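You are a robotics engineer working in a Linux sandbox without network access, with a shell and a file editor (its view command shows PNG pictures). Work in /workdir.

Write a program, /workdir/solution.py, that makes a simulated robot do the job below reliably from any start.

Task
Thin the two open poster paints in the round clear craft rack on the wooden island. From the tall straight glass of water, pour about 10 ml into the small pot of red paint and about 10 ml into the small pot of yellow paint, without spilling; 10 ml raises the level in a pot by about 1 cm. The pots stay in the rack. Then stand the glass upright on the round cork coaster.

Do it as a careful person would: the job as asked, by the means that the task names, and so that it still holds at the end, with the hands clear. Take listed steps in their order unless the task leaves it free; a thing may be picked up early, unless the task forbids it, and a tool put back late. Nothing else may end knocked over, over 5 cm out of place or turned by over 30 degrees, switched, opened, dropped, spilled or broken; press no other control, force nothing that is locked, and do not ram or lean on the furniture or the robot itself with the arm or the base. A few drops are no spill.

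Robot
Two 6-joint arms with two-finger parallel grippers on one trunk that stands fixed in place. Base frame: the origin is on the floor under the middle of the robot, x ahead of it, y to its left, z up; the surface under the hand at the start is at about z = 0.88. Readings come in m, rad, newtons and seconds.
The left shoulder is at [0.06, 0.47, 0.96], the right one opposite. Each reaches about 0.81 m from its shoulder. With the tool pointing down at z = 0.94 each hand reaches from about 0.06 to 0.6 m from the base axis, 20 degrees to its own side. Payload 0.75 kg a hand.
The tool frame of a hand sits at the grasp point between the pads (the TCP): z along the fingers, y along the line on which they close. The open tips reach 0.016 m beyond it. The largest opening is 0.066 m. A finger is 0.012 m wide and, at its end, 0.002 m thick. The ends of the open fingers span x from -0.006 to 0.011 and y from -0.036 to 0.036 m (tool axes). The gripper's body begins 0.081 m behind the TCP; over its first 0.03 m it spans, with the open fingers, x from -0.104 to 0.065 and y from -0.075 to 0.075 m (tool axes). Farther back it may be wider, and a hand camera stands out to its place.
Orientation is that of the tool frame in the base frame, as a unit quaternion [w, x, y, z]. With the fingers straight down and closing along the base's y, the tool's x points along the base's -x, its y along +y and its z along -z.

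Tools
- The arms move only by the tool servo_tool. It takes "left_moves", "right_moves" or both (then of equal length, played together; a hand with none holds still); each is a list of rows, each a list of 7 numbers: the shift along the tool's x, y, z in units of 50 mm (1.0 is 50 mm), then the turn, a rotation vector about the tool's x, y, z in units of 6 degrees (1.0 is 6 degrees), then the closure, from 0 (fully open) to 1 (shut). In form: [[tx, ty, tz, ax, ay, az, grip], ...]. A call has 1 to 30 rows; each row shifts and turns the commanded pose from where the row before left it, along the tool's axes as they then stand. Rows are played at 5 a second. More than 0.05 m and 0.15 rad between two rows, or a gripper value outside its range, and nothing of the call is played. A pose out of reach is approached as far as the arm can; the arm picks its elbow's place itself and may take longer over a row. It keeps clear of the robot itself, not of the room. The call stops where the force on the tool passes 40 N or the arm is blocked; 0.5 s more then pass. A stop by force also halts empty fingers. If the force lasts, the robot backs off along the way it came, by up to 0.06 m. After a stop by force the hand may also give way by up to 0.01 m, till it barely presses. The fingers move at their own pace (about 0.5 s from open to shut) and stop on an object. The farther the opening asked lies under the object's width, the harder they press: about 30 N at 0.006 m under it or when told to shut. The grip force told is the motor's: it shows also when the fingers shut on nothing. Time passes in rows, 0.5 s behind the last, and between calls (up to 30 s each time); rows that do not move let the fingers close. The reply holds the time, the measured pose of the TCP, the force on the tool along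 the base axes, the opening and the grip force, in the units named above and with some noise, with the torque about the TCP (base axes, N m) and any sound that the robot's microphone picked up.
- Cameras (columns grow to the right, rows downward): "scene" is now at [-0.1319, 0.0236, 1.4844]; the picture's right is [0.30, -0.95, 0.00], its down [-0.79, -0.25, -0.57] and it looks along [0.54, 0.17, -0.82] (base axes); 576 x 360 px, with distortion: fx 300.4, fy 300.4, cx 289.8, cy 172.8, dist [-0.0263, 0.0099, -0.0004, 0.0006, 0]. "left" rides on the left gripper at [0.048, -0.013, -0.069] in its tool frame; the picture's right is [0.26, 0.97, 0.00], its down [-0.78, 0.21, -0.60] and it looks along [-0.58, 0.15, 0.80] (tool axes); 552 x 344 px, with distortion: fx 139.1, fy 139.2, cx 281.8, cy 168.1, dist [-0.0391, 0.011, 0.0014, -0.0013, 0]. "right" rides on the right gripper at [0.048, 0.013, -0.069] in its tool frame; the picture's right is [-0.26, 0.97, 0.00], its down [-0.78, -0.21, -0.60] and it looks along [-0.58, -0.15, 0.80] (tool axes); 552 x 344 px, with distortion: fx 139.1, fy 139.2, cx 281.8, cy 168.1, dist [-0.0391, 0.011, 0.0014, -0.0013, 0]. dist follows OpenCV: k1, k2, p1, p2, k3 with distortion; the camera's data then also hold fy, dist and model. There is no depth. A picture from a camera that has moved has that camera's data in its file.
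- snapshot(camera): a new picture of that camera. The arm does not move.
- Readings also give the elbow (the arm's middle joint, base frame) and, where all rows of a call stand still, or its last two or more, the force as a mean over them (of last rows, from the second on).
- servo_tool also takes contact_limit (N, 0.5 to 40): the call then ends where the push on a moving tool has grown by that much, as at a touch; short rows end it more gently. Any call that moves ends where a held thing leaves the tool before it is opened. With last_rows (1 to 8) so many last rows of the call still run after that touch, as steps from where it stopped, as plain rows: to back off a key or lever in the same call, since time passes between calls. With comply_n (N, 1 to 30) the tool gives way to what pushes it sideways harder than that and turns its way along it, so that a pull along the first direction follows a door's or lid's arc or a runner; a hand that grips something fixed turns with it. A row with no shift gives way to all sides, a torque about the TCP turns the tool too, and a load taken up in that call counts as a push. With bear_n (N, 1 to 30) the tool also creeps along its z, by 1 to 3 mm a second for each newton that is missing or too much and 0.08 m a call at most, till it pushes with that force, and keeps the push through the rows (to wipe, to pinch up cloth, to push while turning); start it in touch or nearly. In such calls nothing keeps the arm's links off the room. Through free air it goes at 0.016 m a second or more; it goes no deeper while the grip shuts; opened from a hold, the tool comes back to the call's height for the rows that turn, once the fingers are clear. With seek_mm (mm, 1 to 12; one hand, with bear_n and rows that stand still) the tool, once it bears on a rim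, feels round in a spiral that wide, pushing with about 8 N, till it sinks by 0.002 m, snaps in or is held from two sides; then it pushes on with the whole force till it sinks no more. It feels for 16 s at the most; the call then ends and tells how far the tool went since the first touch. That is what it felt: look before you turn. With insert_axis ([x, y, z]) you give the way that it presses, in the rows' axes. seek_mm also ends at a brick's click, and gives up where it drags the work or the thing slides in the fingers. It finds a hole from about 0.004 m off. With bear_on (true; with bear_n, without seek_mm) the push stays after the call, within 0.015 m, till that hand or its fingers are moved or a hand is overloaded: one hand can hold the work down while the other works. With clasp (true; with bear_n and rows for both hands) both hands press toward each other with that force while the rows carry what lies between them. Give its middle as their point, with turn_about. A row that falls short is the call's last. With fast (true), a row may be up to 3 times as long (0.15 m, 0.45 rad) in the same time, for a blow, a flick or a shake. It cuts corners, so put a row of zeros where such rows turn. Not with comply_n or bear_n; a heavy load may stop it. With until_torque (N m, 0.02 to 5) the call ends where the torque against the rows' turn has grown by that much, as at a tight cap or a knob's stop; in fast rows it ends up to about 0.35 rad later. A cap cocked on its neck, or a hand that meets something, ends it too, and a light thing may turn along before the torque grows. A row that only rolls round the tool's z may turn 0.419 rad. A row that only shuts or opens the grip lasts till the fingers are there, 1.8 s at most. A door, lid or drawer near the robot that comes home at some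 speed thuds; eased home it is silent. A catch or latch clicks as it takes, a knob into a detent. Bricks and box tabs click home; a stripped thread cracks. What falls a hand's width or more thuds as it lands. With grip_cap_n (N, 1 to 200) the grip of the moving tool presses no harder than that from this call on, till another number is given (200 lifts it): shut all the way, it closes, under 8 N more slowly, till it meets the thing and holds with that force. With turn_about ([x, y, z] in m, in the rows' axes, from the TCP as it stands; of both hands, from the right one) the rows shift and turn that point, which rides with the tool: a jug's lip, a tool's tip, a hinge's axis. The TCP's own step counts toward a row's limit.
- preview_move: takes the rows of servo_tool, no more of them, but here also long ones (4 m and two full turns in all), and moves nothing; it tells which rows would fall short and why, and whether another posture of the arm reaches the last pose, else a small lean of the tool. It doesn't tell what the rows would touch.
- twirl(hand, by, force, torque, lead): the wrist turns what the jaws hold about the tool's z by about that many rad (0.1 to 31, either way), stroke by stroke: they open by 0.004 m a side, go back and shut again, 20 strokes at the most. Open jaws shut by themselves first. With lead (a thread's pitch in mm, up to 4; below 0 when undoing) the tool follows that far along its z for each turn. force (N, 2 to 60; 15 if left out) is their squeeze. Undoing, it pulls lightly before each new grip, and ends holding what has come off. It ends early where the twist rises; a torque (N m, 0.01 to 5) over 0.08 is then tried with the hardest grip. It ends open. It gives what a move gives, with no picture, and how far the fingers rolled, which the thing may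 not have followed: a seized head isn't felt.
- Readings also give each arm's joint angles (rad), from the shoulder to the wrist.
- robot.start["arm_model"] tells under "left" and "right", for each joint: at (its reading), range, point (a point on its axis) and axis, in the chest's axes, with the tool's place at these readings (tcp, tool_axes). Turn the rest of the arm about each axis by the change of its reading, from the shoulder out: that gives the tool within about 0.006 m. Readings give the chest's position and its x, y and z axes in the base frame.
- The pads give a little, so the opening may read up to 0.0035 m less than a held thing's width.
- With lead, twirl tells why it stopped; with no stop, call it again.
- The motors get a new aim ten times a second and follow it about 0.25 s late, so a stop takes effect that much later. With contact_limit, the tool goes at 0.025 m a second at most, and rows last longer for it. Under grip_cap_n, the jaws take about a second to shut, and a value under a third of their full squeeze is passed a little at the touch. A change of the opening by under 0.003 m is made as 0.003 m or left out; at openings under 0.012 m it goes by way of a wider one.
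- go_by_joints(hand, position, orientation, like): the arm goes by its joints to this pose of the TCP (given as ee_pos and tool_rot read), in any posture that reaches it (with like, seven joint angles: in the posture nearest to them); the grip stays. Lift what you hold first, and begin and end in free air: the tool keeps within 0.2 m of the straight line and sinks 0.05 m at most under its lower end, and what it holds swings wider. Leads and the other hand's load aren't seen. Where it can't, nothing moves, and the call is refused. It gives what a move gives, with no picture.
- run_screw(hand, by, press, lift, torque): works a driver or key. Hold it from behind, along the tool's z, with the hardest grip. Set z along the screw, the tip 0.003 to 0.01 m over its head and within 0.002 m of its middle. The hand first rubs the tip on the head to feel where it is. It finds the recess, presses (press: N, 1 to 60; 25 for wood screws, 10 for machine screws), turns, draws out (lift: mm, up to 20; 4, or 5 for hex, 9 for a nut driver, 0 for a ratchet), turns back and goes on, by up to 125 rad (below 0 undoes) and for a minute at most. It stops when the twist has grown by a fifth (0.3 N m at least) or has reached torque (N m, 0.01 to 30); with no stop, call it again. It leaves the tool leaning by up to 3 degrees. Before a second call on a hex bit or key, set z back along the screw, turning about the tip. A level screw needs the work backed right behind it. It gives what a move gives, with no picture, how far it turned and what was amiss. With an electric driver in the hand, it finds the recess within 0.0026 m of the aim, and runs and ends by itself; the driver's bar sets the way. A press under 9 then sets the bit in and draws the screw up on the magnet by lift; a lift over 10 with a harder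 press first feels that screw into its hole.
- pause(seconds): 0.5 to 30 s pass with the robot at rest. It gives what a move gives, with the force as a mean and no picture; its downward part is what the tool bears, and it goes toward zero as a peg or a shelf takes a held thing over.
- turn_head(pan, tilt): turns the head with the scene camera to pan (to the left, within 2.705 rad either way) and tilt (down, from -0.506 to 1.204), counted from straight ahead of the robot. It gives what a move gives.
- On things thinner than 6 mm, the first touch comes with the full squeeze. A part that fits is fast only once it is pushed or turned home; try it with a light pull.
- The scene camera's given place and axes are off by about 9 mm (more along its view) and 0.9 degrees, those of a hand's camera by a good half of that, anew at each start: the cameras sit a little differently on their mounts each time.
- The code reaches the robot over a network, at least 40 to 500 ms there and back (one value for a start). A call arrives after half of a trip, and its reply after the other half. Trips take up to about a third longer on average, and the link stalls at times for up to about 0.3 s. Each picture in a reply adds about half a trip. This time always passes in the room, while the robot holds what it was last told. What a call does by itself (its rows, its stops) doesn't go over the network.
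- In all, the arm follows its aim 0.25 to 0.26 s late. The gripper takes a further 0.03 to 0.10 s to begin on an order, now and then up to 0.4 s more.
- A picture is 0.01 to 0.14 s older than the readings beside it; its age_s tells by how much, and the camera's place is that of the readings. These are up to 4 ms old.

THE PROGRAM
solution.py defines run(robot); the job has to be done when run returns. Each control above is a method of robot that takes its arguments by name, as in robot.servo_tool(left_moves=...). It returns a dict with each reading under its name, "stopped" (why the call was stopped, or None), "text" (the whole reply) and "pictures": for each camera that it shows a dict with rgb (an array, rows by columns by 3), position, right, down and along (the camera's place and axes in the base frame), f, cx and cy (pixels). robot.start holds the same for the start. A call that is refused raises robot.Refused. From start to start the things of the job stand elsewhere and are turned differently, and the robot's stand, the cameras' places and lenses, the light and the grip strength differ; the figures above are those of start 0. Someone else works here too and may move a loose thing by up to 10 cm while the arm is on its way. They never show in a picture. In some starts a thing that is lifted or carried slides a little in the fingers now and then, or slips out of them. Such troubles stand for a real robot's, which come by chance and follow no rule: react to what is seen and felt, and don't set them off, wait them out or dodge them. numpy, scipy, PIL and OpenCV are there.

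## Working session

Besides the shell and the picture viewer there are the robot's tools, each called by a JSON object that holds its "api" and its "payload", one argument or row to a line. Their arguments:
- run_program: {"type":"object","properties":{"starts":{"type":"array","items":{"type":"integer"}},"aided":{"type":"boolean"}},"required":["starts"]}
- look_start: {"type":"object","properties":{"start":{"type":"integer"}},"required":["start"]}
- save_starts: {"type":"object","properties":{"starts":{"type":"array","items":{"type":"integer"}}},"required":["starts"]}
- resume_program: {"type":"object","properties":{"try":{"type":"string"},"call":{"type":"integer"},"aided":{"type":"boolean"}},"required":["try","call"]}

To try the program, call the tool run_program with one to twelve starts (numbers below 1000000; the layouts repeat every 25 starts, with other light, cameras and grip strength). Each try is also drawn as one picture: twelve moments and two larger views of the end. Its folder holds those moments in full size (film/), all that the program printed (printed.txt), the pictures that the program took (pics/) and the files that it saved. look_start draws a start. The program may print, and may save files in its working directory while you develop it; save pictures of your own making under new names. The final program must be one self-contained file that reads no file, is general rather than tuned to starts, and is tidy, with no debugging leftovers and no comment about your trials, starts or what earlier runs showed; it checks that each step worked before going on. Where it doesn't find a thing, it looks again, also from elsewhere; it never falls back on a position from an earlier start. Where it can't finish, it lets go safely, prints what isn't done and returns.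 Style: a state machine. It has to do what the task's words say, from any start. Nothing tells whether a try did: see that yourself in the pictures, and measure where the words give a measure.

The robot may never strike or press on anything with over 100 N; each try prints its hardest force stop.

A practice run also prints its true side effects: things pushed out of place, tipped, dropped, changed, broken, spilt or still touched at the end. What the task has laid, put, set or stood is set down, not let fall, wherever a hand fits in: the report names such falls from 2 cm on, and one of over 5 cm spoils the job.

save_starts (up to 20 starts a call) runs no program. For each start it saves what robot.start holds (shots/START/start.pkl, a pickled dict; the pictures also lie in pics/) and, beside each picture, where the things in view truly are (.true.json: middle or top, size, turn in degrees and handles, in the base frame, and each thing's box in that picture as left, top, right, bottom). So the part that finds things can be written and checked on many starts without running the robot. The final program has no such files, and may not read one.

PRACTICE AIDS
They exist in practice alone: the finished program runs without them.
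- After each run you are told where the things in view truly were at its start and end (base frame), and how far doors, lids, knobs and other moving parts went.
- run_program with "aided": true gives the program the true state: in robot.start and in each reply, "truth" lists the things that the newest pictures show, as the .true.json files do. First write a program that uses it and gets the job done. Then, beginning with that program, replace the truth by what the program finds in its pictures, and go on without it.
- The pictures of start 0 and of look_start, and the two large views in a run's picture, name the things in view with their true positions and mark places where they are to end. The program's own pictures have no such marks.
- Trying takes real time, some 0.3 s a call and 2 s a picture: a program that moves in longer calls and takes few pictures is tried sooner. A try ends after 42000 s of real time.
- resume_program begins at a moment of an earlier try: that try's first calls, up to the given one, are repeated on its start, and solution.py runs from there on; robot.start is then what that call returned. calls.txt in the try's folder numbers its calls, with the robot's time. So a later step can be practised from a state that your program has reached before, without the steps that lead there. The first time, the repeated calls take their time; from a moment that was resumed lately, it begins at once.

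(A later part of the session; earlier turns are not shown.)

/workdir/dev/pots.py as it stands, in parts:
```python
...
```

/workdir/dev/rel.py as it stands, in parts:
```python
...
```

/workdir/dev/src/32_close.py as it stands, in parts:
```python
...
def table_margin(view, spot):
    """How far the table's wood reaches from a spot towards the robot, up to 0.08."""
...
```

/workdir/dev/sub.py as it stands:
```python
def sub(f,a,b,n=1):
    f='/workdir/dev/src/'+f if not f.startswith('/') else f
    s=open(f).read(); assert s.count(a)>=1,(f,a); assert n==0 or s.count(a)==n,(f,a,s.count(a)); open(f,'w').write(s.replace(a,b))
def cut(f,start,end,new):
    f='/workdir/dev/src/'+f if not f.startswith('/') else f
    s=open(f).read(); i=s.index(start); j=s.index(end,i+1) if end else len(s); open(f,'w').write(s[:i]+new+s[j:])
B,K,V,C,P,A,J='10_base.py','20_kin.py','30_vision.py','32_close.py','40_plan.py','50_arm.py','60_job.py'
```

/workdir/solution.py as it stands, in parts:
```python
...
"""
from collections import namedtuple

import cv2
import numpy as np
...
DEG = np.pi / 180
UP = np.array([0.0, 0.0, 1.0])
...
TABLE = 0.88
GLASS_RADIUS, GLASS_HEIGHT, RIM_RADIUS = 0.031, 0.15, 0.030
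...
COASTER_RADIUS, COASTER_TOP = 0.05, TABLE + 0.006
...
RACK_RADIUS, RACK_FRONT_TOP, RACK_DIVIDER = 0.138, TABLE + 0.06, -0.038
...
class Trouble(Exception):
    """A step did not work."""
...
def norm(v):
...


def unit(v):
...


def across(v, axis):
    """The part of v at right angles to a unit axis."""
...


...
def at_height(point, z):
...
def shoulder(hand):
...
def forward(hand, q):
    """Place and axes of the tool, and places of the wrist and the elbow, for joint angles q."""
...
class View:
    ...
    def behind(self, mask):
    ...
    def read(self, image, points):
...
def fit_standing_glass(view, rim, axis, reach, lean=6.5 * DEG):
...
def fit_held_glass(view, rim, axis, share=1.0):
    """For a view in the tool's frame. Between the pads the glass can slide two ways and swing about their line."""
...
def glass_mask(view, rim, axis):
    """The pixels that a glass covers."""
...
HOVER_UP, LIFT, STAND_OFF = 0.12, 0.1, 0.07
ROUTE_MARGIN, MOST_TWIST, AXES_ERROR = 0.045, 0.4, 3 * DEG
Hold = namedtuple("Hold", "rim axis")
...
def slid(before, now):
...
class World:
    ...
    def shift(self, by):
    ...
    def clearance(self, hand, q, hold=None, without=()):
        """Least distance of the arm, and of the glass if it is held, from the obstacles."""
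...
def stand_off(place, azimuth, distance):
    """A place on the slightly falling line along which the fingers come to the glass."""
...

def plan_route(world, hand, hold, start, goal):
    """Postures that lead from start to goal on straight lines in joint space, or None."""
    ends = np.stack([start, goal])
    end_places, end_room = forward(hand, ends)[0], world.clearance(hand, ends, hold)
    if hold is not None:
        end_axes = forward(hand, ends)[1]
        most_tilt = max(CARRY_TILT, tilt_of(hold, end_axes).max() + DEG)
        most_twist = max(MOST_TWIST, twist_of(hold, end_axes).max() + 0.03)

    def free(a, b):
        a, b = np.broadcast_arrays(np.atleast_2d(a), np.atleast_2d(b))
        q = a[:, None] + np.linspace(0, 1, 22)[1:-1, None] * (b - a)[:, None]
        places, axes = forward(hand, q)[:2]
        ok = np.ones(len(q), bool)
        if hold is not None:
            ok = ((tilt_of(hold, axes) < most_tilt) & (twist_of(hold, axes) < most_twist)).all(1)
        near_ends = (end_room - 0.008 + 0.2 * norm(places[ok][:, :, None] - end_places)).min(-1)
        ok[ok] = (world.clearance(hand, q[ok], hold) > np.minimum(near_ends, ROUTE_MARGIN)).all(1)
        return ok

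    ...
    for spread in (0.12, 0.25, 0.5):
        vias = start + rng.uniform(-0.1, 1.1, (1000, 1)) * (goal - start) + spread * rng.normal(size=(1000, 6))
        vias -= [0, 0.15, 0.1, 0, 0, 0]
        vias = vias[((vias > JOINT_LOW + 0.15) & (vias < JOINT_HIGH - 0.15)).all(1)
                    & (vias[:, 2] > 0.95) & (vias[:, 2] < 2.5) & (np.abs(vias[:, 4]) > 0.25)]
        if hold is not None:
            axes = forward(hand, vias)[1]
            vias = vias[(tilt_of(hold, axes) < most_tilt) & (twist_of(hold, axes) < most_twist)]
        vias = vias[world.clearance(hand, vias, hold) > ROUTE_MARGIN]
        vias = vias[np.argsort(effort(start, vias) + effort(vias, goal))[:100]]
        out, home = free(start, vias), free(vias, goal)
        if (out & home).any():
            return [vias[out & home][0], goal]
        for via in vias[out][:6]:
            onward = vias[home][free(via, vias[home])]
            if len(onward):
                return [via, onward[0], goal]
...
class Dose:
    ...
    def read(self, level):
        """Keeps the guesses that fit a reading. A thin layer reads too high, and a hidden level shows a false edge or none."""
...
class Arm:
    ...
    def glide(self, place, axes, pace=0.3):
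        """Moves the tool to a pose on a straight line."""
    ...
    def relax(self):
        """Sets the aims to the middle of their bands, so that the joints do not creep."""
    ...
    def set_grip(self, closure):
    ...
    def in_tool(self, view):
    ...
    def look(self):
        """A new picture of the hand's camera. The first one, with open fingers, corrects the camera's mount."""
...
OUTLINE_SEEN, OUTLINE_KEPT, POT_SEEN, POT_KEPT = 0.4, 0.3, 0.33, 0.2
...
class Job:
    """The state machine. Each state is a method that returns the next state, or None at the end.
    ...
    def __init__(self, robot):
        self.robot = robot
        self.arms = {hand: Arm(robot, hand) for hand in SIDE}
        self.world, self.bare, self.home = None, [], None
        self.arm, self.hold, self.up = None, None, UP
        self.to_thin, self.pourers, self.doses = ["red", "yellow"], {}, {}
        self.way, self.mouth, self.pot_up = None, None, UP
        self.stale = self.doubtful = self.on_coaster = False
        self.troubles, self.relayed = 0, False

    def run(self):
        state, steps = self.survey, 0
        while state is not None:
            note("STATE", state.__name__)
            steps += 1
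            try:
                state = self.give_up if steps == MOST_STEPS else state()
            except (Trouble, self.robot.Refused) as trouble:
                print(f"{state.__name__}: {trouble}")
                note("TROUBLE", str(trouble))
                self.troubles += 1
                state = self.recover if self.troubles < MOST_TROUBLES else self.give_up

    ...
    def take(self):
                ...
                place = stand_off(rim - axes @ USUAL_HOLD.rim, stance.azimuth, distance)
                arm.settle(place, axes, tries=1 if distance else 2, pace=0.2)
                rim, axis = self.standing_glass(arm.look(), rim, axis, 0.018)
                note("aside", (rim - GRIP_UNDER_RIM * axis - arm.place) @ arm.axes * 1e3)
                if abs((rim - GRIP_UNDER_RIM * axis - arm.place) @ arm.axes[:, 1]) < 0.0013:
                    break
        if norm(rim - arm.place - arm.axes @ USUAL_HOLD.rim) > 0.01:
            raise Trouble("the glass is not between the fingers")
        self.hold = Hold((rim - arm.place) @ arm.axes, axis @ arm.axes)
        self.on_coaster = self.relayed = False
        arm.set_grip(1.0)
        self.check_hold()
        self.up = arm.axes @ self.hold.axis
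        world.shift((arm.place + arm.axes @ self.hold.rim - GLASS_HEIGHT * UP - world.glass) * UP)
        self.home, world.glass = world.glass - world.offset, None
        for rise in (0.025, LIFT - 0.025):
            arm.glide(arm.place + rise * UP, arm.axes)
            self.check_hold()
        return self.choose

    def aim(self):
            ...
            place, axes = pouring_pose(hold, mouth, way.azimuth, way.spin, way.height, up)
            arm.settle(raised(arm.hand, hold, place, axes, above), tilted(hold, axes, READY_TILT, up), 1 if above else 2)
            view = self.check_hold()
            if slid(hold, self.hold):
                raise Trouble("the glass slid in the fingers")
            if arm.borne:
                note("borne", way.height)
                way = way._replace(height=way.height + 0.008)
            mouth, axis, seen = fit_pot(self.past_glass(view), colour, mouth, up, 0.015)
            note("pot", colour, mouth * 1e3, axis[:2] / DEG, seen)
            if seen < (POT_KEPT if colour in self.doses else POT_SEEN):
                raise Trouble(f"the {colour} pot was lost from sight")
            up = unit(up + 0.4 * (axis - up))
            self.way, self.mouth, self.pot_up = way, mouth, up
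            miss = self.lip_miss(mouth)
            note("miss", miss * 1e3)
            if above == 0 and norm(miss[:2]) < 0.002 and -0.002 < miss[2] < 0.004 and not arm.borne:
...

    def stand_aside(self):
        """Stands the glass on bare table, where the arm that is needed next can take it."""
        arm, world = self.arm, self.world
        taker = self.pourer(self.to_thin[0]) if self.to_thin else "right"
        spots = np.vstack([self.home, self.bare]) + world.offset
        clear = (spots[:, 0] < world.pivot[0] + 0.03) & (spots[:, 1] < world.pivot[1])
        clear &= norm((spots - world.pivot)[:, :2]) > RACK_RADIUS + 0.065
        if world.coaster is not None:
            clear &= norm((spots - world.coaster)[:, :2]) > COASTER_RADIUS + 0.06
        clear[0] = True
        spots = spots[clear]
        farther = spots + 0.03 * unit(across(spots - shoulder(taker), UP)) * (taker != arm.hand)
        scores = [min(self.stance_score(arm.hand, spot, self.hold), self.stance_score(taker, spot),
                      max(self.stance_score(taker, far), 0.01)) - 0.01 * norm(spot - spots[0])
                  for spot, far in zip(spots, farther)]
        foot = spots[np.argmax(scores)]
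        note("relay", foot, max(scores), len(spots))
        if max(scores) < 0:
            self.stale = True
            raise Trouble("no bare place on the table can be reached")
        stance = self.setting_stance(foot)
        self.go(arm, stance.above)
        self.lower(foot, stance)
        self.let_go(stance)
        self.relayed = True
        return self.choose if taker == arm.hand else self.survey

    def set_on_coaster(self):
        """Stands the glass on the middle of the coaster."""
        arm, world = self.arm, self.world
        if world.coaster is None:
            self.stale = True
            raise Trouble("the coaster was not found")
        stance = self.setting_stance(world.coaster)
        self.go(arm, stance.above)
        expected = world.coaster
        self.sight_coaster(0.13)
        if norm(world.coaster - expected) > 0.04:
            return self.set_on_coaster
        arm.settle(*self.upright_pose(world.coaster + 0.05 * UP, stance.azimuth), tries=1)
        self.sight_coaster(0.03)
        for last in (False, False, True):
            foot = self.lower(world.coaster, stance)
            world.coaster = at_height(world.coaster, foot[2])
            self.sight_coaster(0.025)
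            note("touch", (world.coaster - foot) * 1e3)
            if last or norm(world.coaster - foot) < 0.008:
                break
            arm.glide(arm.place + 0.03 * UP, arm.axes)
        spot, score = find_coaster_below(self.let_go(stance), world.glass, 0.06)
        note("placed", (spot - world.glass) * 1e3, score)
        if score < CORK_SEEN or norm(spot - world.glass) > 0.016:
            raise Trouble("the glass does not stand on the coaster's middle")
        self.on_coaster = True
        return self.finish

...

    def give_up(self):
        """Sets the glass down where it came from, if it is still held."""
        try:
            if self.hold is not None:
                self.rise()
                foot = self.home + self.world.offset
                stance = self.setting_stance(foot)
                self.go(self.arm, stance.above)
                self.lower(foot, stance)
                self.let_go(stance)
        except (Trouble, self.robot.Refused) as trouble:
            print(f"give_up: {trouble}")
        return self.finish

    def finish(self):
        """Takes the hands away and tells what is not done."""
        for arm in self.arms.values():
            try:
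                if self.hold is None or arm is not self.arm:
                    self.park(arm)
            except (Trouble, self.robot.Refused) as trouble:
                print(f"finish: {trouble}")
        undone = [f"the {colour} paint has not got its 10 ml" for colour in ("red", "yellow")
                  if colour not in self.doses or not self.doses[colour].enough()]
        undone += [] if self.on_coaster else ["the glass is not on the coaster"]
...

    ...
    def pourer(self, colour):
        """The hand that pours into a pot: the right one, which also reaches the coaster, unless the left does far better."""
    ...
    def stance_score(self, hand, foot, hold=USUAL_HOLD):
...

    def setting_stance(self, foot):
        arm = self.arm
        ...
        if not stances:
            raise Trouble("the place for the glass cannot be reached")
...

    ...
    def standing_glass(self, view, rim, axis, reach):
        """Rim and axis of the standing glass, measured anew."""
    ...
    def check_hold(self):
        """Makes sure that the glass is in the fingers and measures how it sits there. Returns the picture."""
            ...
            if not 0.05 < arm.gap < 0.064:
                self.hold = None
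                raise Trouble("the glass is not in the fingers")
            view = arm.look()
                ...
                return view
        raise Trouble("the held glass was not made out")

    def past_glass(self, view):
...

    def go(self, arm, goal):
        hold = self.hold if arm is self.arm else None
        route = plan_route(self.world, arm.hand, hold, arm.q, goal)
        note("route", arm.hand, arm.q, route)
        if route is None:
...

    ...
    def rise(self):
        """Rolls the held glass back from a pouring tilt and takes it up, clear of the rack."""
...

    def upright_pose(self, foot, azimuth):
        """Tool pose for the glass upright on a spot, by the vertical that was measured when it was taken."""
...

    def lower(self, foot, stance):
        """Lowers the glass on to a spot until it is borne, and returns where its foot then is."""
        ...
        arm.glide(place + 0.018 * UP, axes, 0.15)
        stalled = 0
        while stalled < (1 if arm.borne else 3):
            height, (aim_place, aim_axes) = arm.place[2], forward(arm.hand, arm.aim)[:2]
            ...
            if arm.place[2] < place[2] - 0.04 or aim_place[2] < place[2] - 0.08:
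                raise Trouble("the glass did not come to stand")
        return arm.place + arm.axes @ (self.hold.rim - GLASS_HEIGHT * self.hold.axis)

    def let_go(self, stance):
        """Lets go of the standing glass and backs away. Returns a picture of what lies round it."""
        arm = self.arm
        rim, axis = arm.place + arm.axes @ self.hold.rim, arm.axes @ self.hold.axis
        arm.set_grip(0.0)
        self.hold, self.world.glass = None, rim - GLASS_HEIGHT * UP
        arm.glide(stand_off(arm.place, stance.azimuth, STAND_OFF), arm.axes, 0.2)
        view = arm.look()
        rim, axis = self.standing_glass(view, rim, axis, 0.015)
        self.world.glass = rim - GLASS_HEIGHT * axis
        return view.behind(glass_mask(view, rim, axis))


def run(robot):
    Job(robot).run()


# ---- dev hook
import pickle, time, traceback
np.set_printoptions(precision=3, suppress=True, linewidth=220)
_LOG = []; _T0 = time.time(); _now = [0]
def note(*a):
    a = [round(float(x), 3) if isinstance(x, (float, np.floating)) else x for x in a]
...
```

```bash
cd /workdir/dev && python rel.py 024 | cut -c1-200; python pots.py 024 160 2; ls /workdir/runs | tail -3
```

```text
100 stand l x0.37 q5 0.9 lag [ -1 -17  -8  -3   3  -8] tilt [-3 -2]  [-1  1 -8] g66 [-70   0  23] g66 moved [ 1 -3  1]
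100 set_o r x0.52 q5 1.0 lag [ -2 -14 -13  12   6   2] tilt [ 0 -5]  [0 0 0] g66 [-70   2  21] g66 moved [-1  4 -3]
102 stand l x0.34 q5 0.7 lag [  1 -19  -4   2   4 -19] tilt [1 3]  [ 0 -1 -6] g66 [-71  -3  24] g66 moved [-6 15  5]
103 stand r x0.38 q5 1.3 lag [ 1 -9 -7  1  4 10] tilt [-1  3]  [ 0  0 -2] g66 [-71  -3  28] g66 moved [-6 -1  2]
103 stand l x0.42 q5 0.8 lag [ -6  -4 -16  -2  -5 -22] tilt [-1  0]  [ -1  -1 -15] g66 [-69   0  22] g66 moved [ 0  3 -2]
103 set_o r x0.68 q5 0.7 lag [ 2 -9 -3  1 -6  7] tilt [-2  0]  [ 1  2 -3] g66 [-71  -3  24] g66 moved [-12   9  -3]
105 stand l x0.35 q5 0.6 lag [  2 -18 -11   5   3 -16] tilt [-3  1]  [0 0 0] g66 [-70  -1  25] g66 moved [2 1 1]
105 set_o r x0.60 q5 0.7 lag [-2 -7  1  2  5  2] tilt [-4 -2]  [0 1 0] g66 [-69   1  28] g66 moved [-4  6  4]
106 stand r x0.46 q5 1.3 lag [ -2 -16  -8   6   4  17] tilt [0 5]  [ 0  0 -6] g66 [-70   0  21] g66 moved [ 0 -1 -1]
110 stand l x0.39 q5 0.6 lag [  1 -20  -6  -6   0  -1] tilt [-3  4]  [ 0  2 -9] g66 [-71  -3  18] g66 moved [ 5  2 -2]
110 set_o r x0.60 q5 0.7 lag [ -4 -15 -10   0   4  23] tilt [ 0 -2]  [ 0  0 -7] g66 [-70   0  23] g66 moved [-7 -3 -1]
113 stand r x0.38 q5 1.4 lag [  2 -11 -10   0   5  25] tilt [-4  1]  [-1  0 -3] g66 [-71  -2  27] g66 moved [ 0 -1  2]
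113 stand l x0.33 q5 0.7 lag [  3 -23  -5 -11   7 -14] tilt [-3 -1]  [-1  0 -8] g66 [-70  -2  21] g66 moved [-2 -4  4]
113 stand l x0.29 q5 -0.6 lag [  0 -21  -6 -21  10  25] tilt [-1 -2]  [ 0  0 -2] g66 [-69   2  26] g66 moved [ 1 -2 -4]
113 set_o r x0.65 q5 0.7 lag [ -1 -13  -9   2   0  12] tilt [-4 -2]  [0 0 0] g66 [-69   1  23] g66 moved [3 4 1]
114 stand l x0.40 q5 0.6 lag [  1 -11 -15   3  -2  -7] tilt [-2  2]  [ 0  0 -5] g66 [-71  -3  25] g66 moved [-13   4   0]
114 set_o r x0.65 q5 0.8 lag [  0 -13  -5  14  10  -6] tilt [-2 -3]  [ 0  0 -1] g66 [-70   2  20] g66 moved [-9  6  1]
115 stand r x0.33 q5 1.2 lag [ -4 -14 -11  12  13  21] tilt [-5 -1]  [0 0 0] g66 [-70   0  23] g66 moved [3 1 2]
115 stand l x0.32 q5 0.7 lag [ -4 -11 -13  -1   4 -15] tilt [-4 -3]  [ 0  0 -3] g66 [-70   1  26] g66 moved [-7 -6  2]
115 stand l x0.30 q5 0.7 lag [ -2 -10  -9   5   7 -15] tilt [-3 -3]  [-1 -1 -1] g66 [-73  -2  25] g66 moved [ 1 -3  2]
115 set_o r x0.64 q5 0.7 lag [ -4  -7 -10  -6   3   9] tilt [-3 -4]  [ 0  0 -1] g66 [-69   3  26] g66 moved [0 4 1]
116 stand r x0.33 q5 1.6 lag [  1 -21  -5   2   4   5] tilt [-6  0]  [ 0  0 -1] g66 [-69  -1  25] g66 moved [0 3 7]
116 stand l x0.31 q5 0.5 lag [ -2  -2  -4  -5 -13  -9] tilt [-2 -2]  [ 0 -1 -4] g66 [-70   0  26] g66 moved [ 2 -1 -2]
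116 set_o r x0.73 q5 0.7 lag [ 3 -5 -4 16 -2 -8] tilt [-2 -4]  [0 0 0] g66 [-69   2  24] g66 moved [-22  16  -1]
024_start114
024_start115
024_start116
```

View /workdir/dev/s.png

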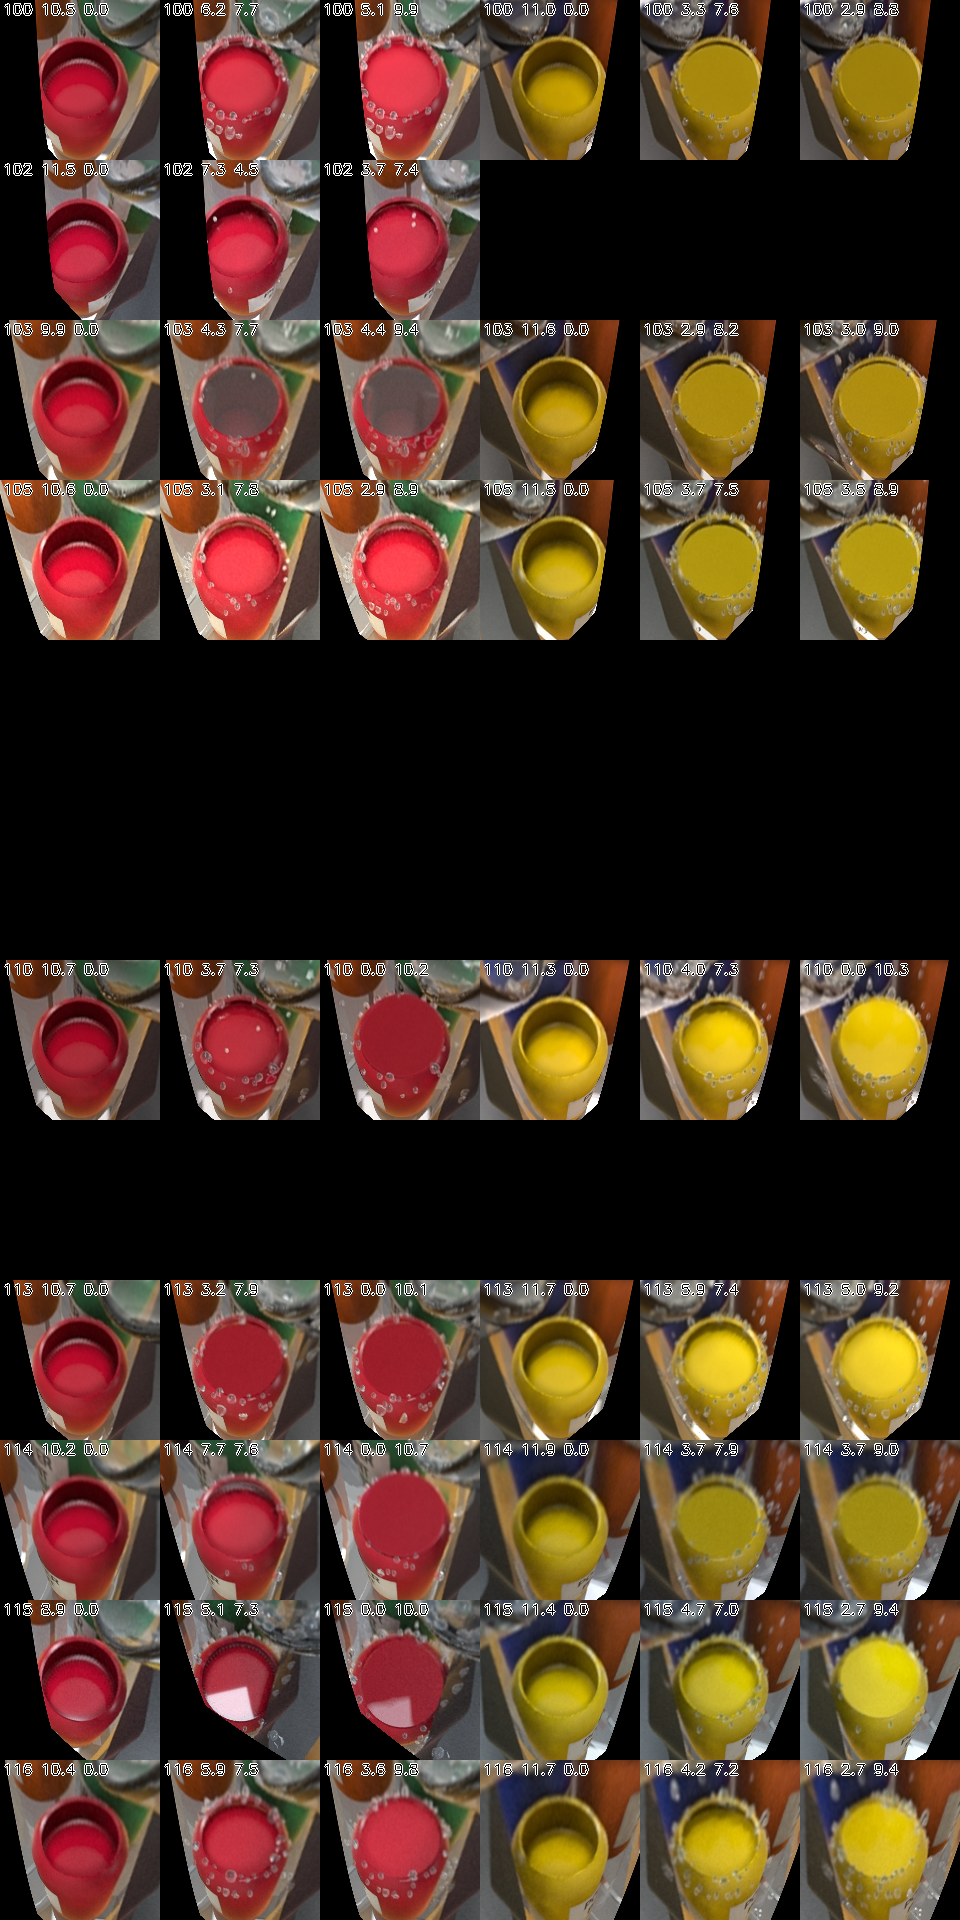

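```bash
cd /workdir/dev && rm -rf src_ctx9 && cp -r src src_ctx9 && cat > e1.py <<'EOF'
exec(open('sub.py').read())
sub(B,"from collections import namedtuple\n","from collections import namedtuple\nfrom copy import copy\n")
# routes that keep clear in several worlds
sub(P,'''def plan_route(world, hand, hold, start, goal):
    """Postures that lead from start to goal on straight lines in joint space, or None."""
    ends = np.stack([start, goal])
    end_places, end_room = forward(hand, ends)[0], world.clearance(hand, ends, hold)
''','''def plan_route(worlds, hand, hold, start, goal):
    """Postures that lead from start to goal on straight lines in joint space, clear in each of the worlds, or None."""
    def room(q):
        return np.min([world.clearance(hand, q, hold) for world in worlds], 0)

    ends = np.stack([start, goal])
    end_places, end_room = forward(hand, ends)[0], room(ends)
''')
sub(P,"(world.clearance(hand, q[ok], hold) > np.minimum","(room(q[ok]) > np.minimum")
sub(P,"vias[world.clearance(hand, vias, hold) > ROUTE_MARGIN]","vias[room(vias) > ROUTE_MARGIN]")
sub(J,'''    def go(self, arm, goal):
        hold = self.hold if arm is self.arm else None
        route = plan_route(self.world, arm.hand, hold, arm.q, goal)
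''','''    def go(self, arm, goal, *other_worlds):
        hold = self.hold if arm is self.arm else None
        route = plan_route((self.world, *other_worlds), arm.hand, hold, arm.q, goal)
''')
sub(J,'''        self.world, self.bare, self.home = None, [], None
''','''        self.mishaps = (Trouble, robot.Refused, ValueError, IndexError)
        self.world, self.bare, self.home, self.table_offset = None, [], None, None
''')
sub(J,"except (Trouble, self.robot.Refused) as trouble:","except self.mishaps as trouble:",0)
sub(J,'''                note("TROUBLE", str(trouble))
''','''                note("TROUBLE", str(trouble), "" if isinstance(trouble, Trouble) else __import__("traceback").format_exc())
''')
cut(J,'''        self.hold = Hold((rim - arm.place) @ arm.axes, axis @ arm.axes)
''','''        for rise in (0.025, LIFT - 0.025):''','''        world.shift((rim - GLASS_HEIGHT * UP - world.glass) * UP)
        self.home, self.table_offset, world.glass = world.glass - world.offset, world.offset, None
        self.hold, self.up = Hold((rim - arm.place) @ arm.axes, axis @ arm.axes), axis
        self.on_coaster = self.relayed = False
        arm.set_grip(1.0)
        self.check_hold()
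        self.up = arm.axes @ self.hold.axis
''')
sub(J,"colour, mouth, up, 0.015)","colour, mouth, up, 0.015 if above > 0.05 else 0.008)")
cut(J,"    def stand_aside(self):","    def set_on_coaster(self):",'''    def stand_aside(self):
        """Stands the glass on the table, for the arm that is needed next to take it."""
        taker = self.pourer(self.to_thin[0]) if self.to_thin else "right"
        self.set_on_table(taker)
        self.relayed = True
        return self.choose if taker == self.arm.hand else self.survey

''')
sub(J,'''        stance = self.setting_stance(world.coaster)
        self.go(arm, stance.above)
''','''        former = self.back_to_table()
        stance = self.setting_stance(world.coaster)
        self.go(arm, stance.above, former)
''')
cut(J,"    def give_up(self):","    def finish(self):",'''    def give_up(self):
        """Stands the glass on the table, if it is still held."""
        for _ in range(3):
            try:
                if self.hold is not None:
                    self.rise()
                    self.set_on_table(self.arm.hand)
            except self.mishaps as trouble:
                print(f"give_up: {trouble}")
        return self.finish

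''')
sub(J,'''    def setting_stance(self, foot):''','''    def bare_place(self, taker):
        """A place on the table where the glass can be set down and then be taken by the hand `taker`."""
        arm, world = self.arm, self.world
        spots = np.vstack([self.home, self.bare]) + world.offset
        clear = (spots[:, 0] < world.pivot[0] + 0.03) & (spots[:, 1] < world.pivot[1])
        clear &= norm((spots - world.pivot)[:, :2]) > RACK_RADIUS + 0.065
        if world.coaster is not None:
            clear &= norm((spots - world.coaster)[:, :2]) > COASTER_RADIUS + 0.06
        clear[0] = True
        spots = spots[clear]
        farther = spots + 0.03 * unit(across(spots - shoulder(taker), UP)) * (taker != arm.hand)
        scores = [min(self.stance_score(arm.hand, spot, self.hold), self.stance_score(taker, spot),
                      max(self.stance_score(taker, far), 0.01)) - 0.01 * norm(spot - spots[0])
                  for spot, far in zip(spots, farther)]
        note("relay", spots[np.argmax(scores)], max(scores), len(spots))
        if max(scores) < 0:
            self.stale = True
            raise Trouble("no bare place on the table can be reached")
        return spots[np.argmax(scores)]

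    def setting_stance(self, foot):''')
cut(J,'''                self.hold = None
                raise Trouble("the glass is not in the fingers")''','''        raise Trouble("the held glass was not made out")''','''                self.hold, self.world.glass = None, at_height(arm.place, TABLE + self.world.offset[2])
                raise Trouble("the glass is not in the fingers")
            view = arm.look()
            rim, axis, score = fit_held_glass(arm.in_tool(view), self.hold.rim - sunk * self.hold.axis, self.hold.axis)
            note("hold", rim * 1e3, axis / DEG, score)
            seen, known = Hold(rim, axis), self.hold
            if score > (OUTLINE_SEEN if slid(known, seen) else OUTLINE_KEPT):
                self.hold = seen if slid(known, seen) else Hold((rim + known.rim) / 2, unit(axis + known.axis))
                return view
''')
sub(J,'''    def upright_pose(self, foot, azimuth):''','''    def back_to_table(self):
        """Shifts the world back to how the arm found it at the glass, since its errors at a pot are others.

        Returns the world as it was, which still holds where the arm now is.
        """
        former = copy(self.world)
        self.world.shift(self.table_offset - self.world.offset)
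        return former

    def set_on_table(self, taker):
        """Stands the glass on bare table, well in from its edge."""
        former = self.back_to_table()
        foot = self.bare_place(taker)
        stance = self.setting_stance(foot)
        self.go(self.arm, stance.above, former)
        margin = table_margin(self.past_glass(self.check_hold()), foot)
        note("margin", margin * 1e3)
        if margin < GLASS_RADIUS + 0.007:
            self.table_offset = self.table_offset + [GLASS_RADIUS + 0.014 - margin, 0, 0]
            raise Trouble("the place for the glass is too near the table's edge")
        self.lower(foot, stance)
        self.let_go(stance)

    def upright_pose(self, foot, azimuth):''')
sub(J,'''        stalled = 0
        while stalled''','''        stalled, drift = 0, arm.drift
        while stalled''')
sub(J,'''                raise Trouble("the glass did not come to stand")
''','''                raise Trouble("the glass did not come to stand")
        arm.drift = drift
        arm.relax()
''')
cut(J,"    def let_go(self, stance):","def run(robot):",'''    def let_go(self, stance):
        """Lets go of the standing glass and backs away. Returns a picture of what lies round it.

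        A glass that was set down a little aslant leans on one finger, so the hand gives way to it as it leaves.
        """
        arm, hold = self.arm, self.hold
        rim, axis = arm.place + arm.axes @ hold.rim, arm.axes @ hold.axis
        arm.set_grip(0.0)
        self.hold, self.world.glass = None, rim - GLASS_HEIGHT * UP
        for back in (0.0, 0.003, 0.007, 0.01, STAND_OFF - 0.02):
            rim, axis, _ = fit_standing_glass(arm.look(), rim, axis, 0.008, 3.5 * DEG)
            aside = across(rim - arm.place, axis) @ arm.axes[:, 1] - across(hold.rim, hold.axis)[1]
            note("lean", aside * 1e3, (rim - GLASS_HEIGHT * UP - self.world.glass) * 1e3, axis[:2] / DEG, _)
            place = arm.place + 1.5 * np.clip(aside, -0.0025, 0.0025) * arm.axes[:, 1]
            arm.glide(stand_off(place, stance.azimuth, back), arm.axes, 0.2)
        view = arm.look()
        rim, axis = self.standing_glass(view, rim, axis, 0.015)
        self.world.glass = rim - GLASS_HEIGHT * axis
        return view.behind(glass_mask(view, rim, axis))


''')
EOF
python e1.py && cat > nopour.py <<'EOF'

_init = Job.__init__
def _init2(self, robot):
    _init(self, robot); self.to_thin = []
Job.__init__ = _init2
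EOF
cat build.py; python build.py wet nopour.py && tail -12 ../solution.py && python -c "
import sys; sys.path.insert(0,'/workdir'); import solution"
```

```text
import sys,glob,re
mode=sys.argv[1]
s=''.join(open(f).read() for f in sorted(glob.glob('/workdir/dev/src/*.py')))
s=s.replace('POUR_STATE\n',open('/workdir/dev/pour_dry.txt' if mode=='dry' else '/workdir/dev/pour_wet.txt').read())
if mode=='final': s=re.sub(r'^ *note\(.*\n','',s,flags=re.M)
else: s+=open('/workdir/dev/hook.py').read()
for f in sys.argv[2:]: s+=open(f).read()
open('/workdir/solution.py','w').write(s); compile(s,'solution.py','exec'); print(s.count('\n'),'lines')
1682 lines
    v = _look(self); _LOG.append(("view", self.hand, v.place, v.axes, self.q.copy())); return v
Arm.look = _look2
def run(robot):
    try: Job(_Proxy(robot)).run()
    except Exception:
        note(traceback.format_exc()); print(traceback.format_exc()[-400:])
    pickle.dump([e if e[0] != "note" else ("note", [x if not isinstance(x, tuple) else tuple(x) for x in e[1]]) for e in _LOG], open("log.pkl", "wb"))

_init = Job.__init__
def _init2(self, robot):
    _init(self, robot); self.to_thin = []
Job.__init__ = _init2
```

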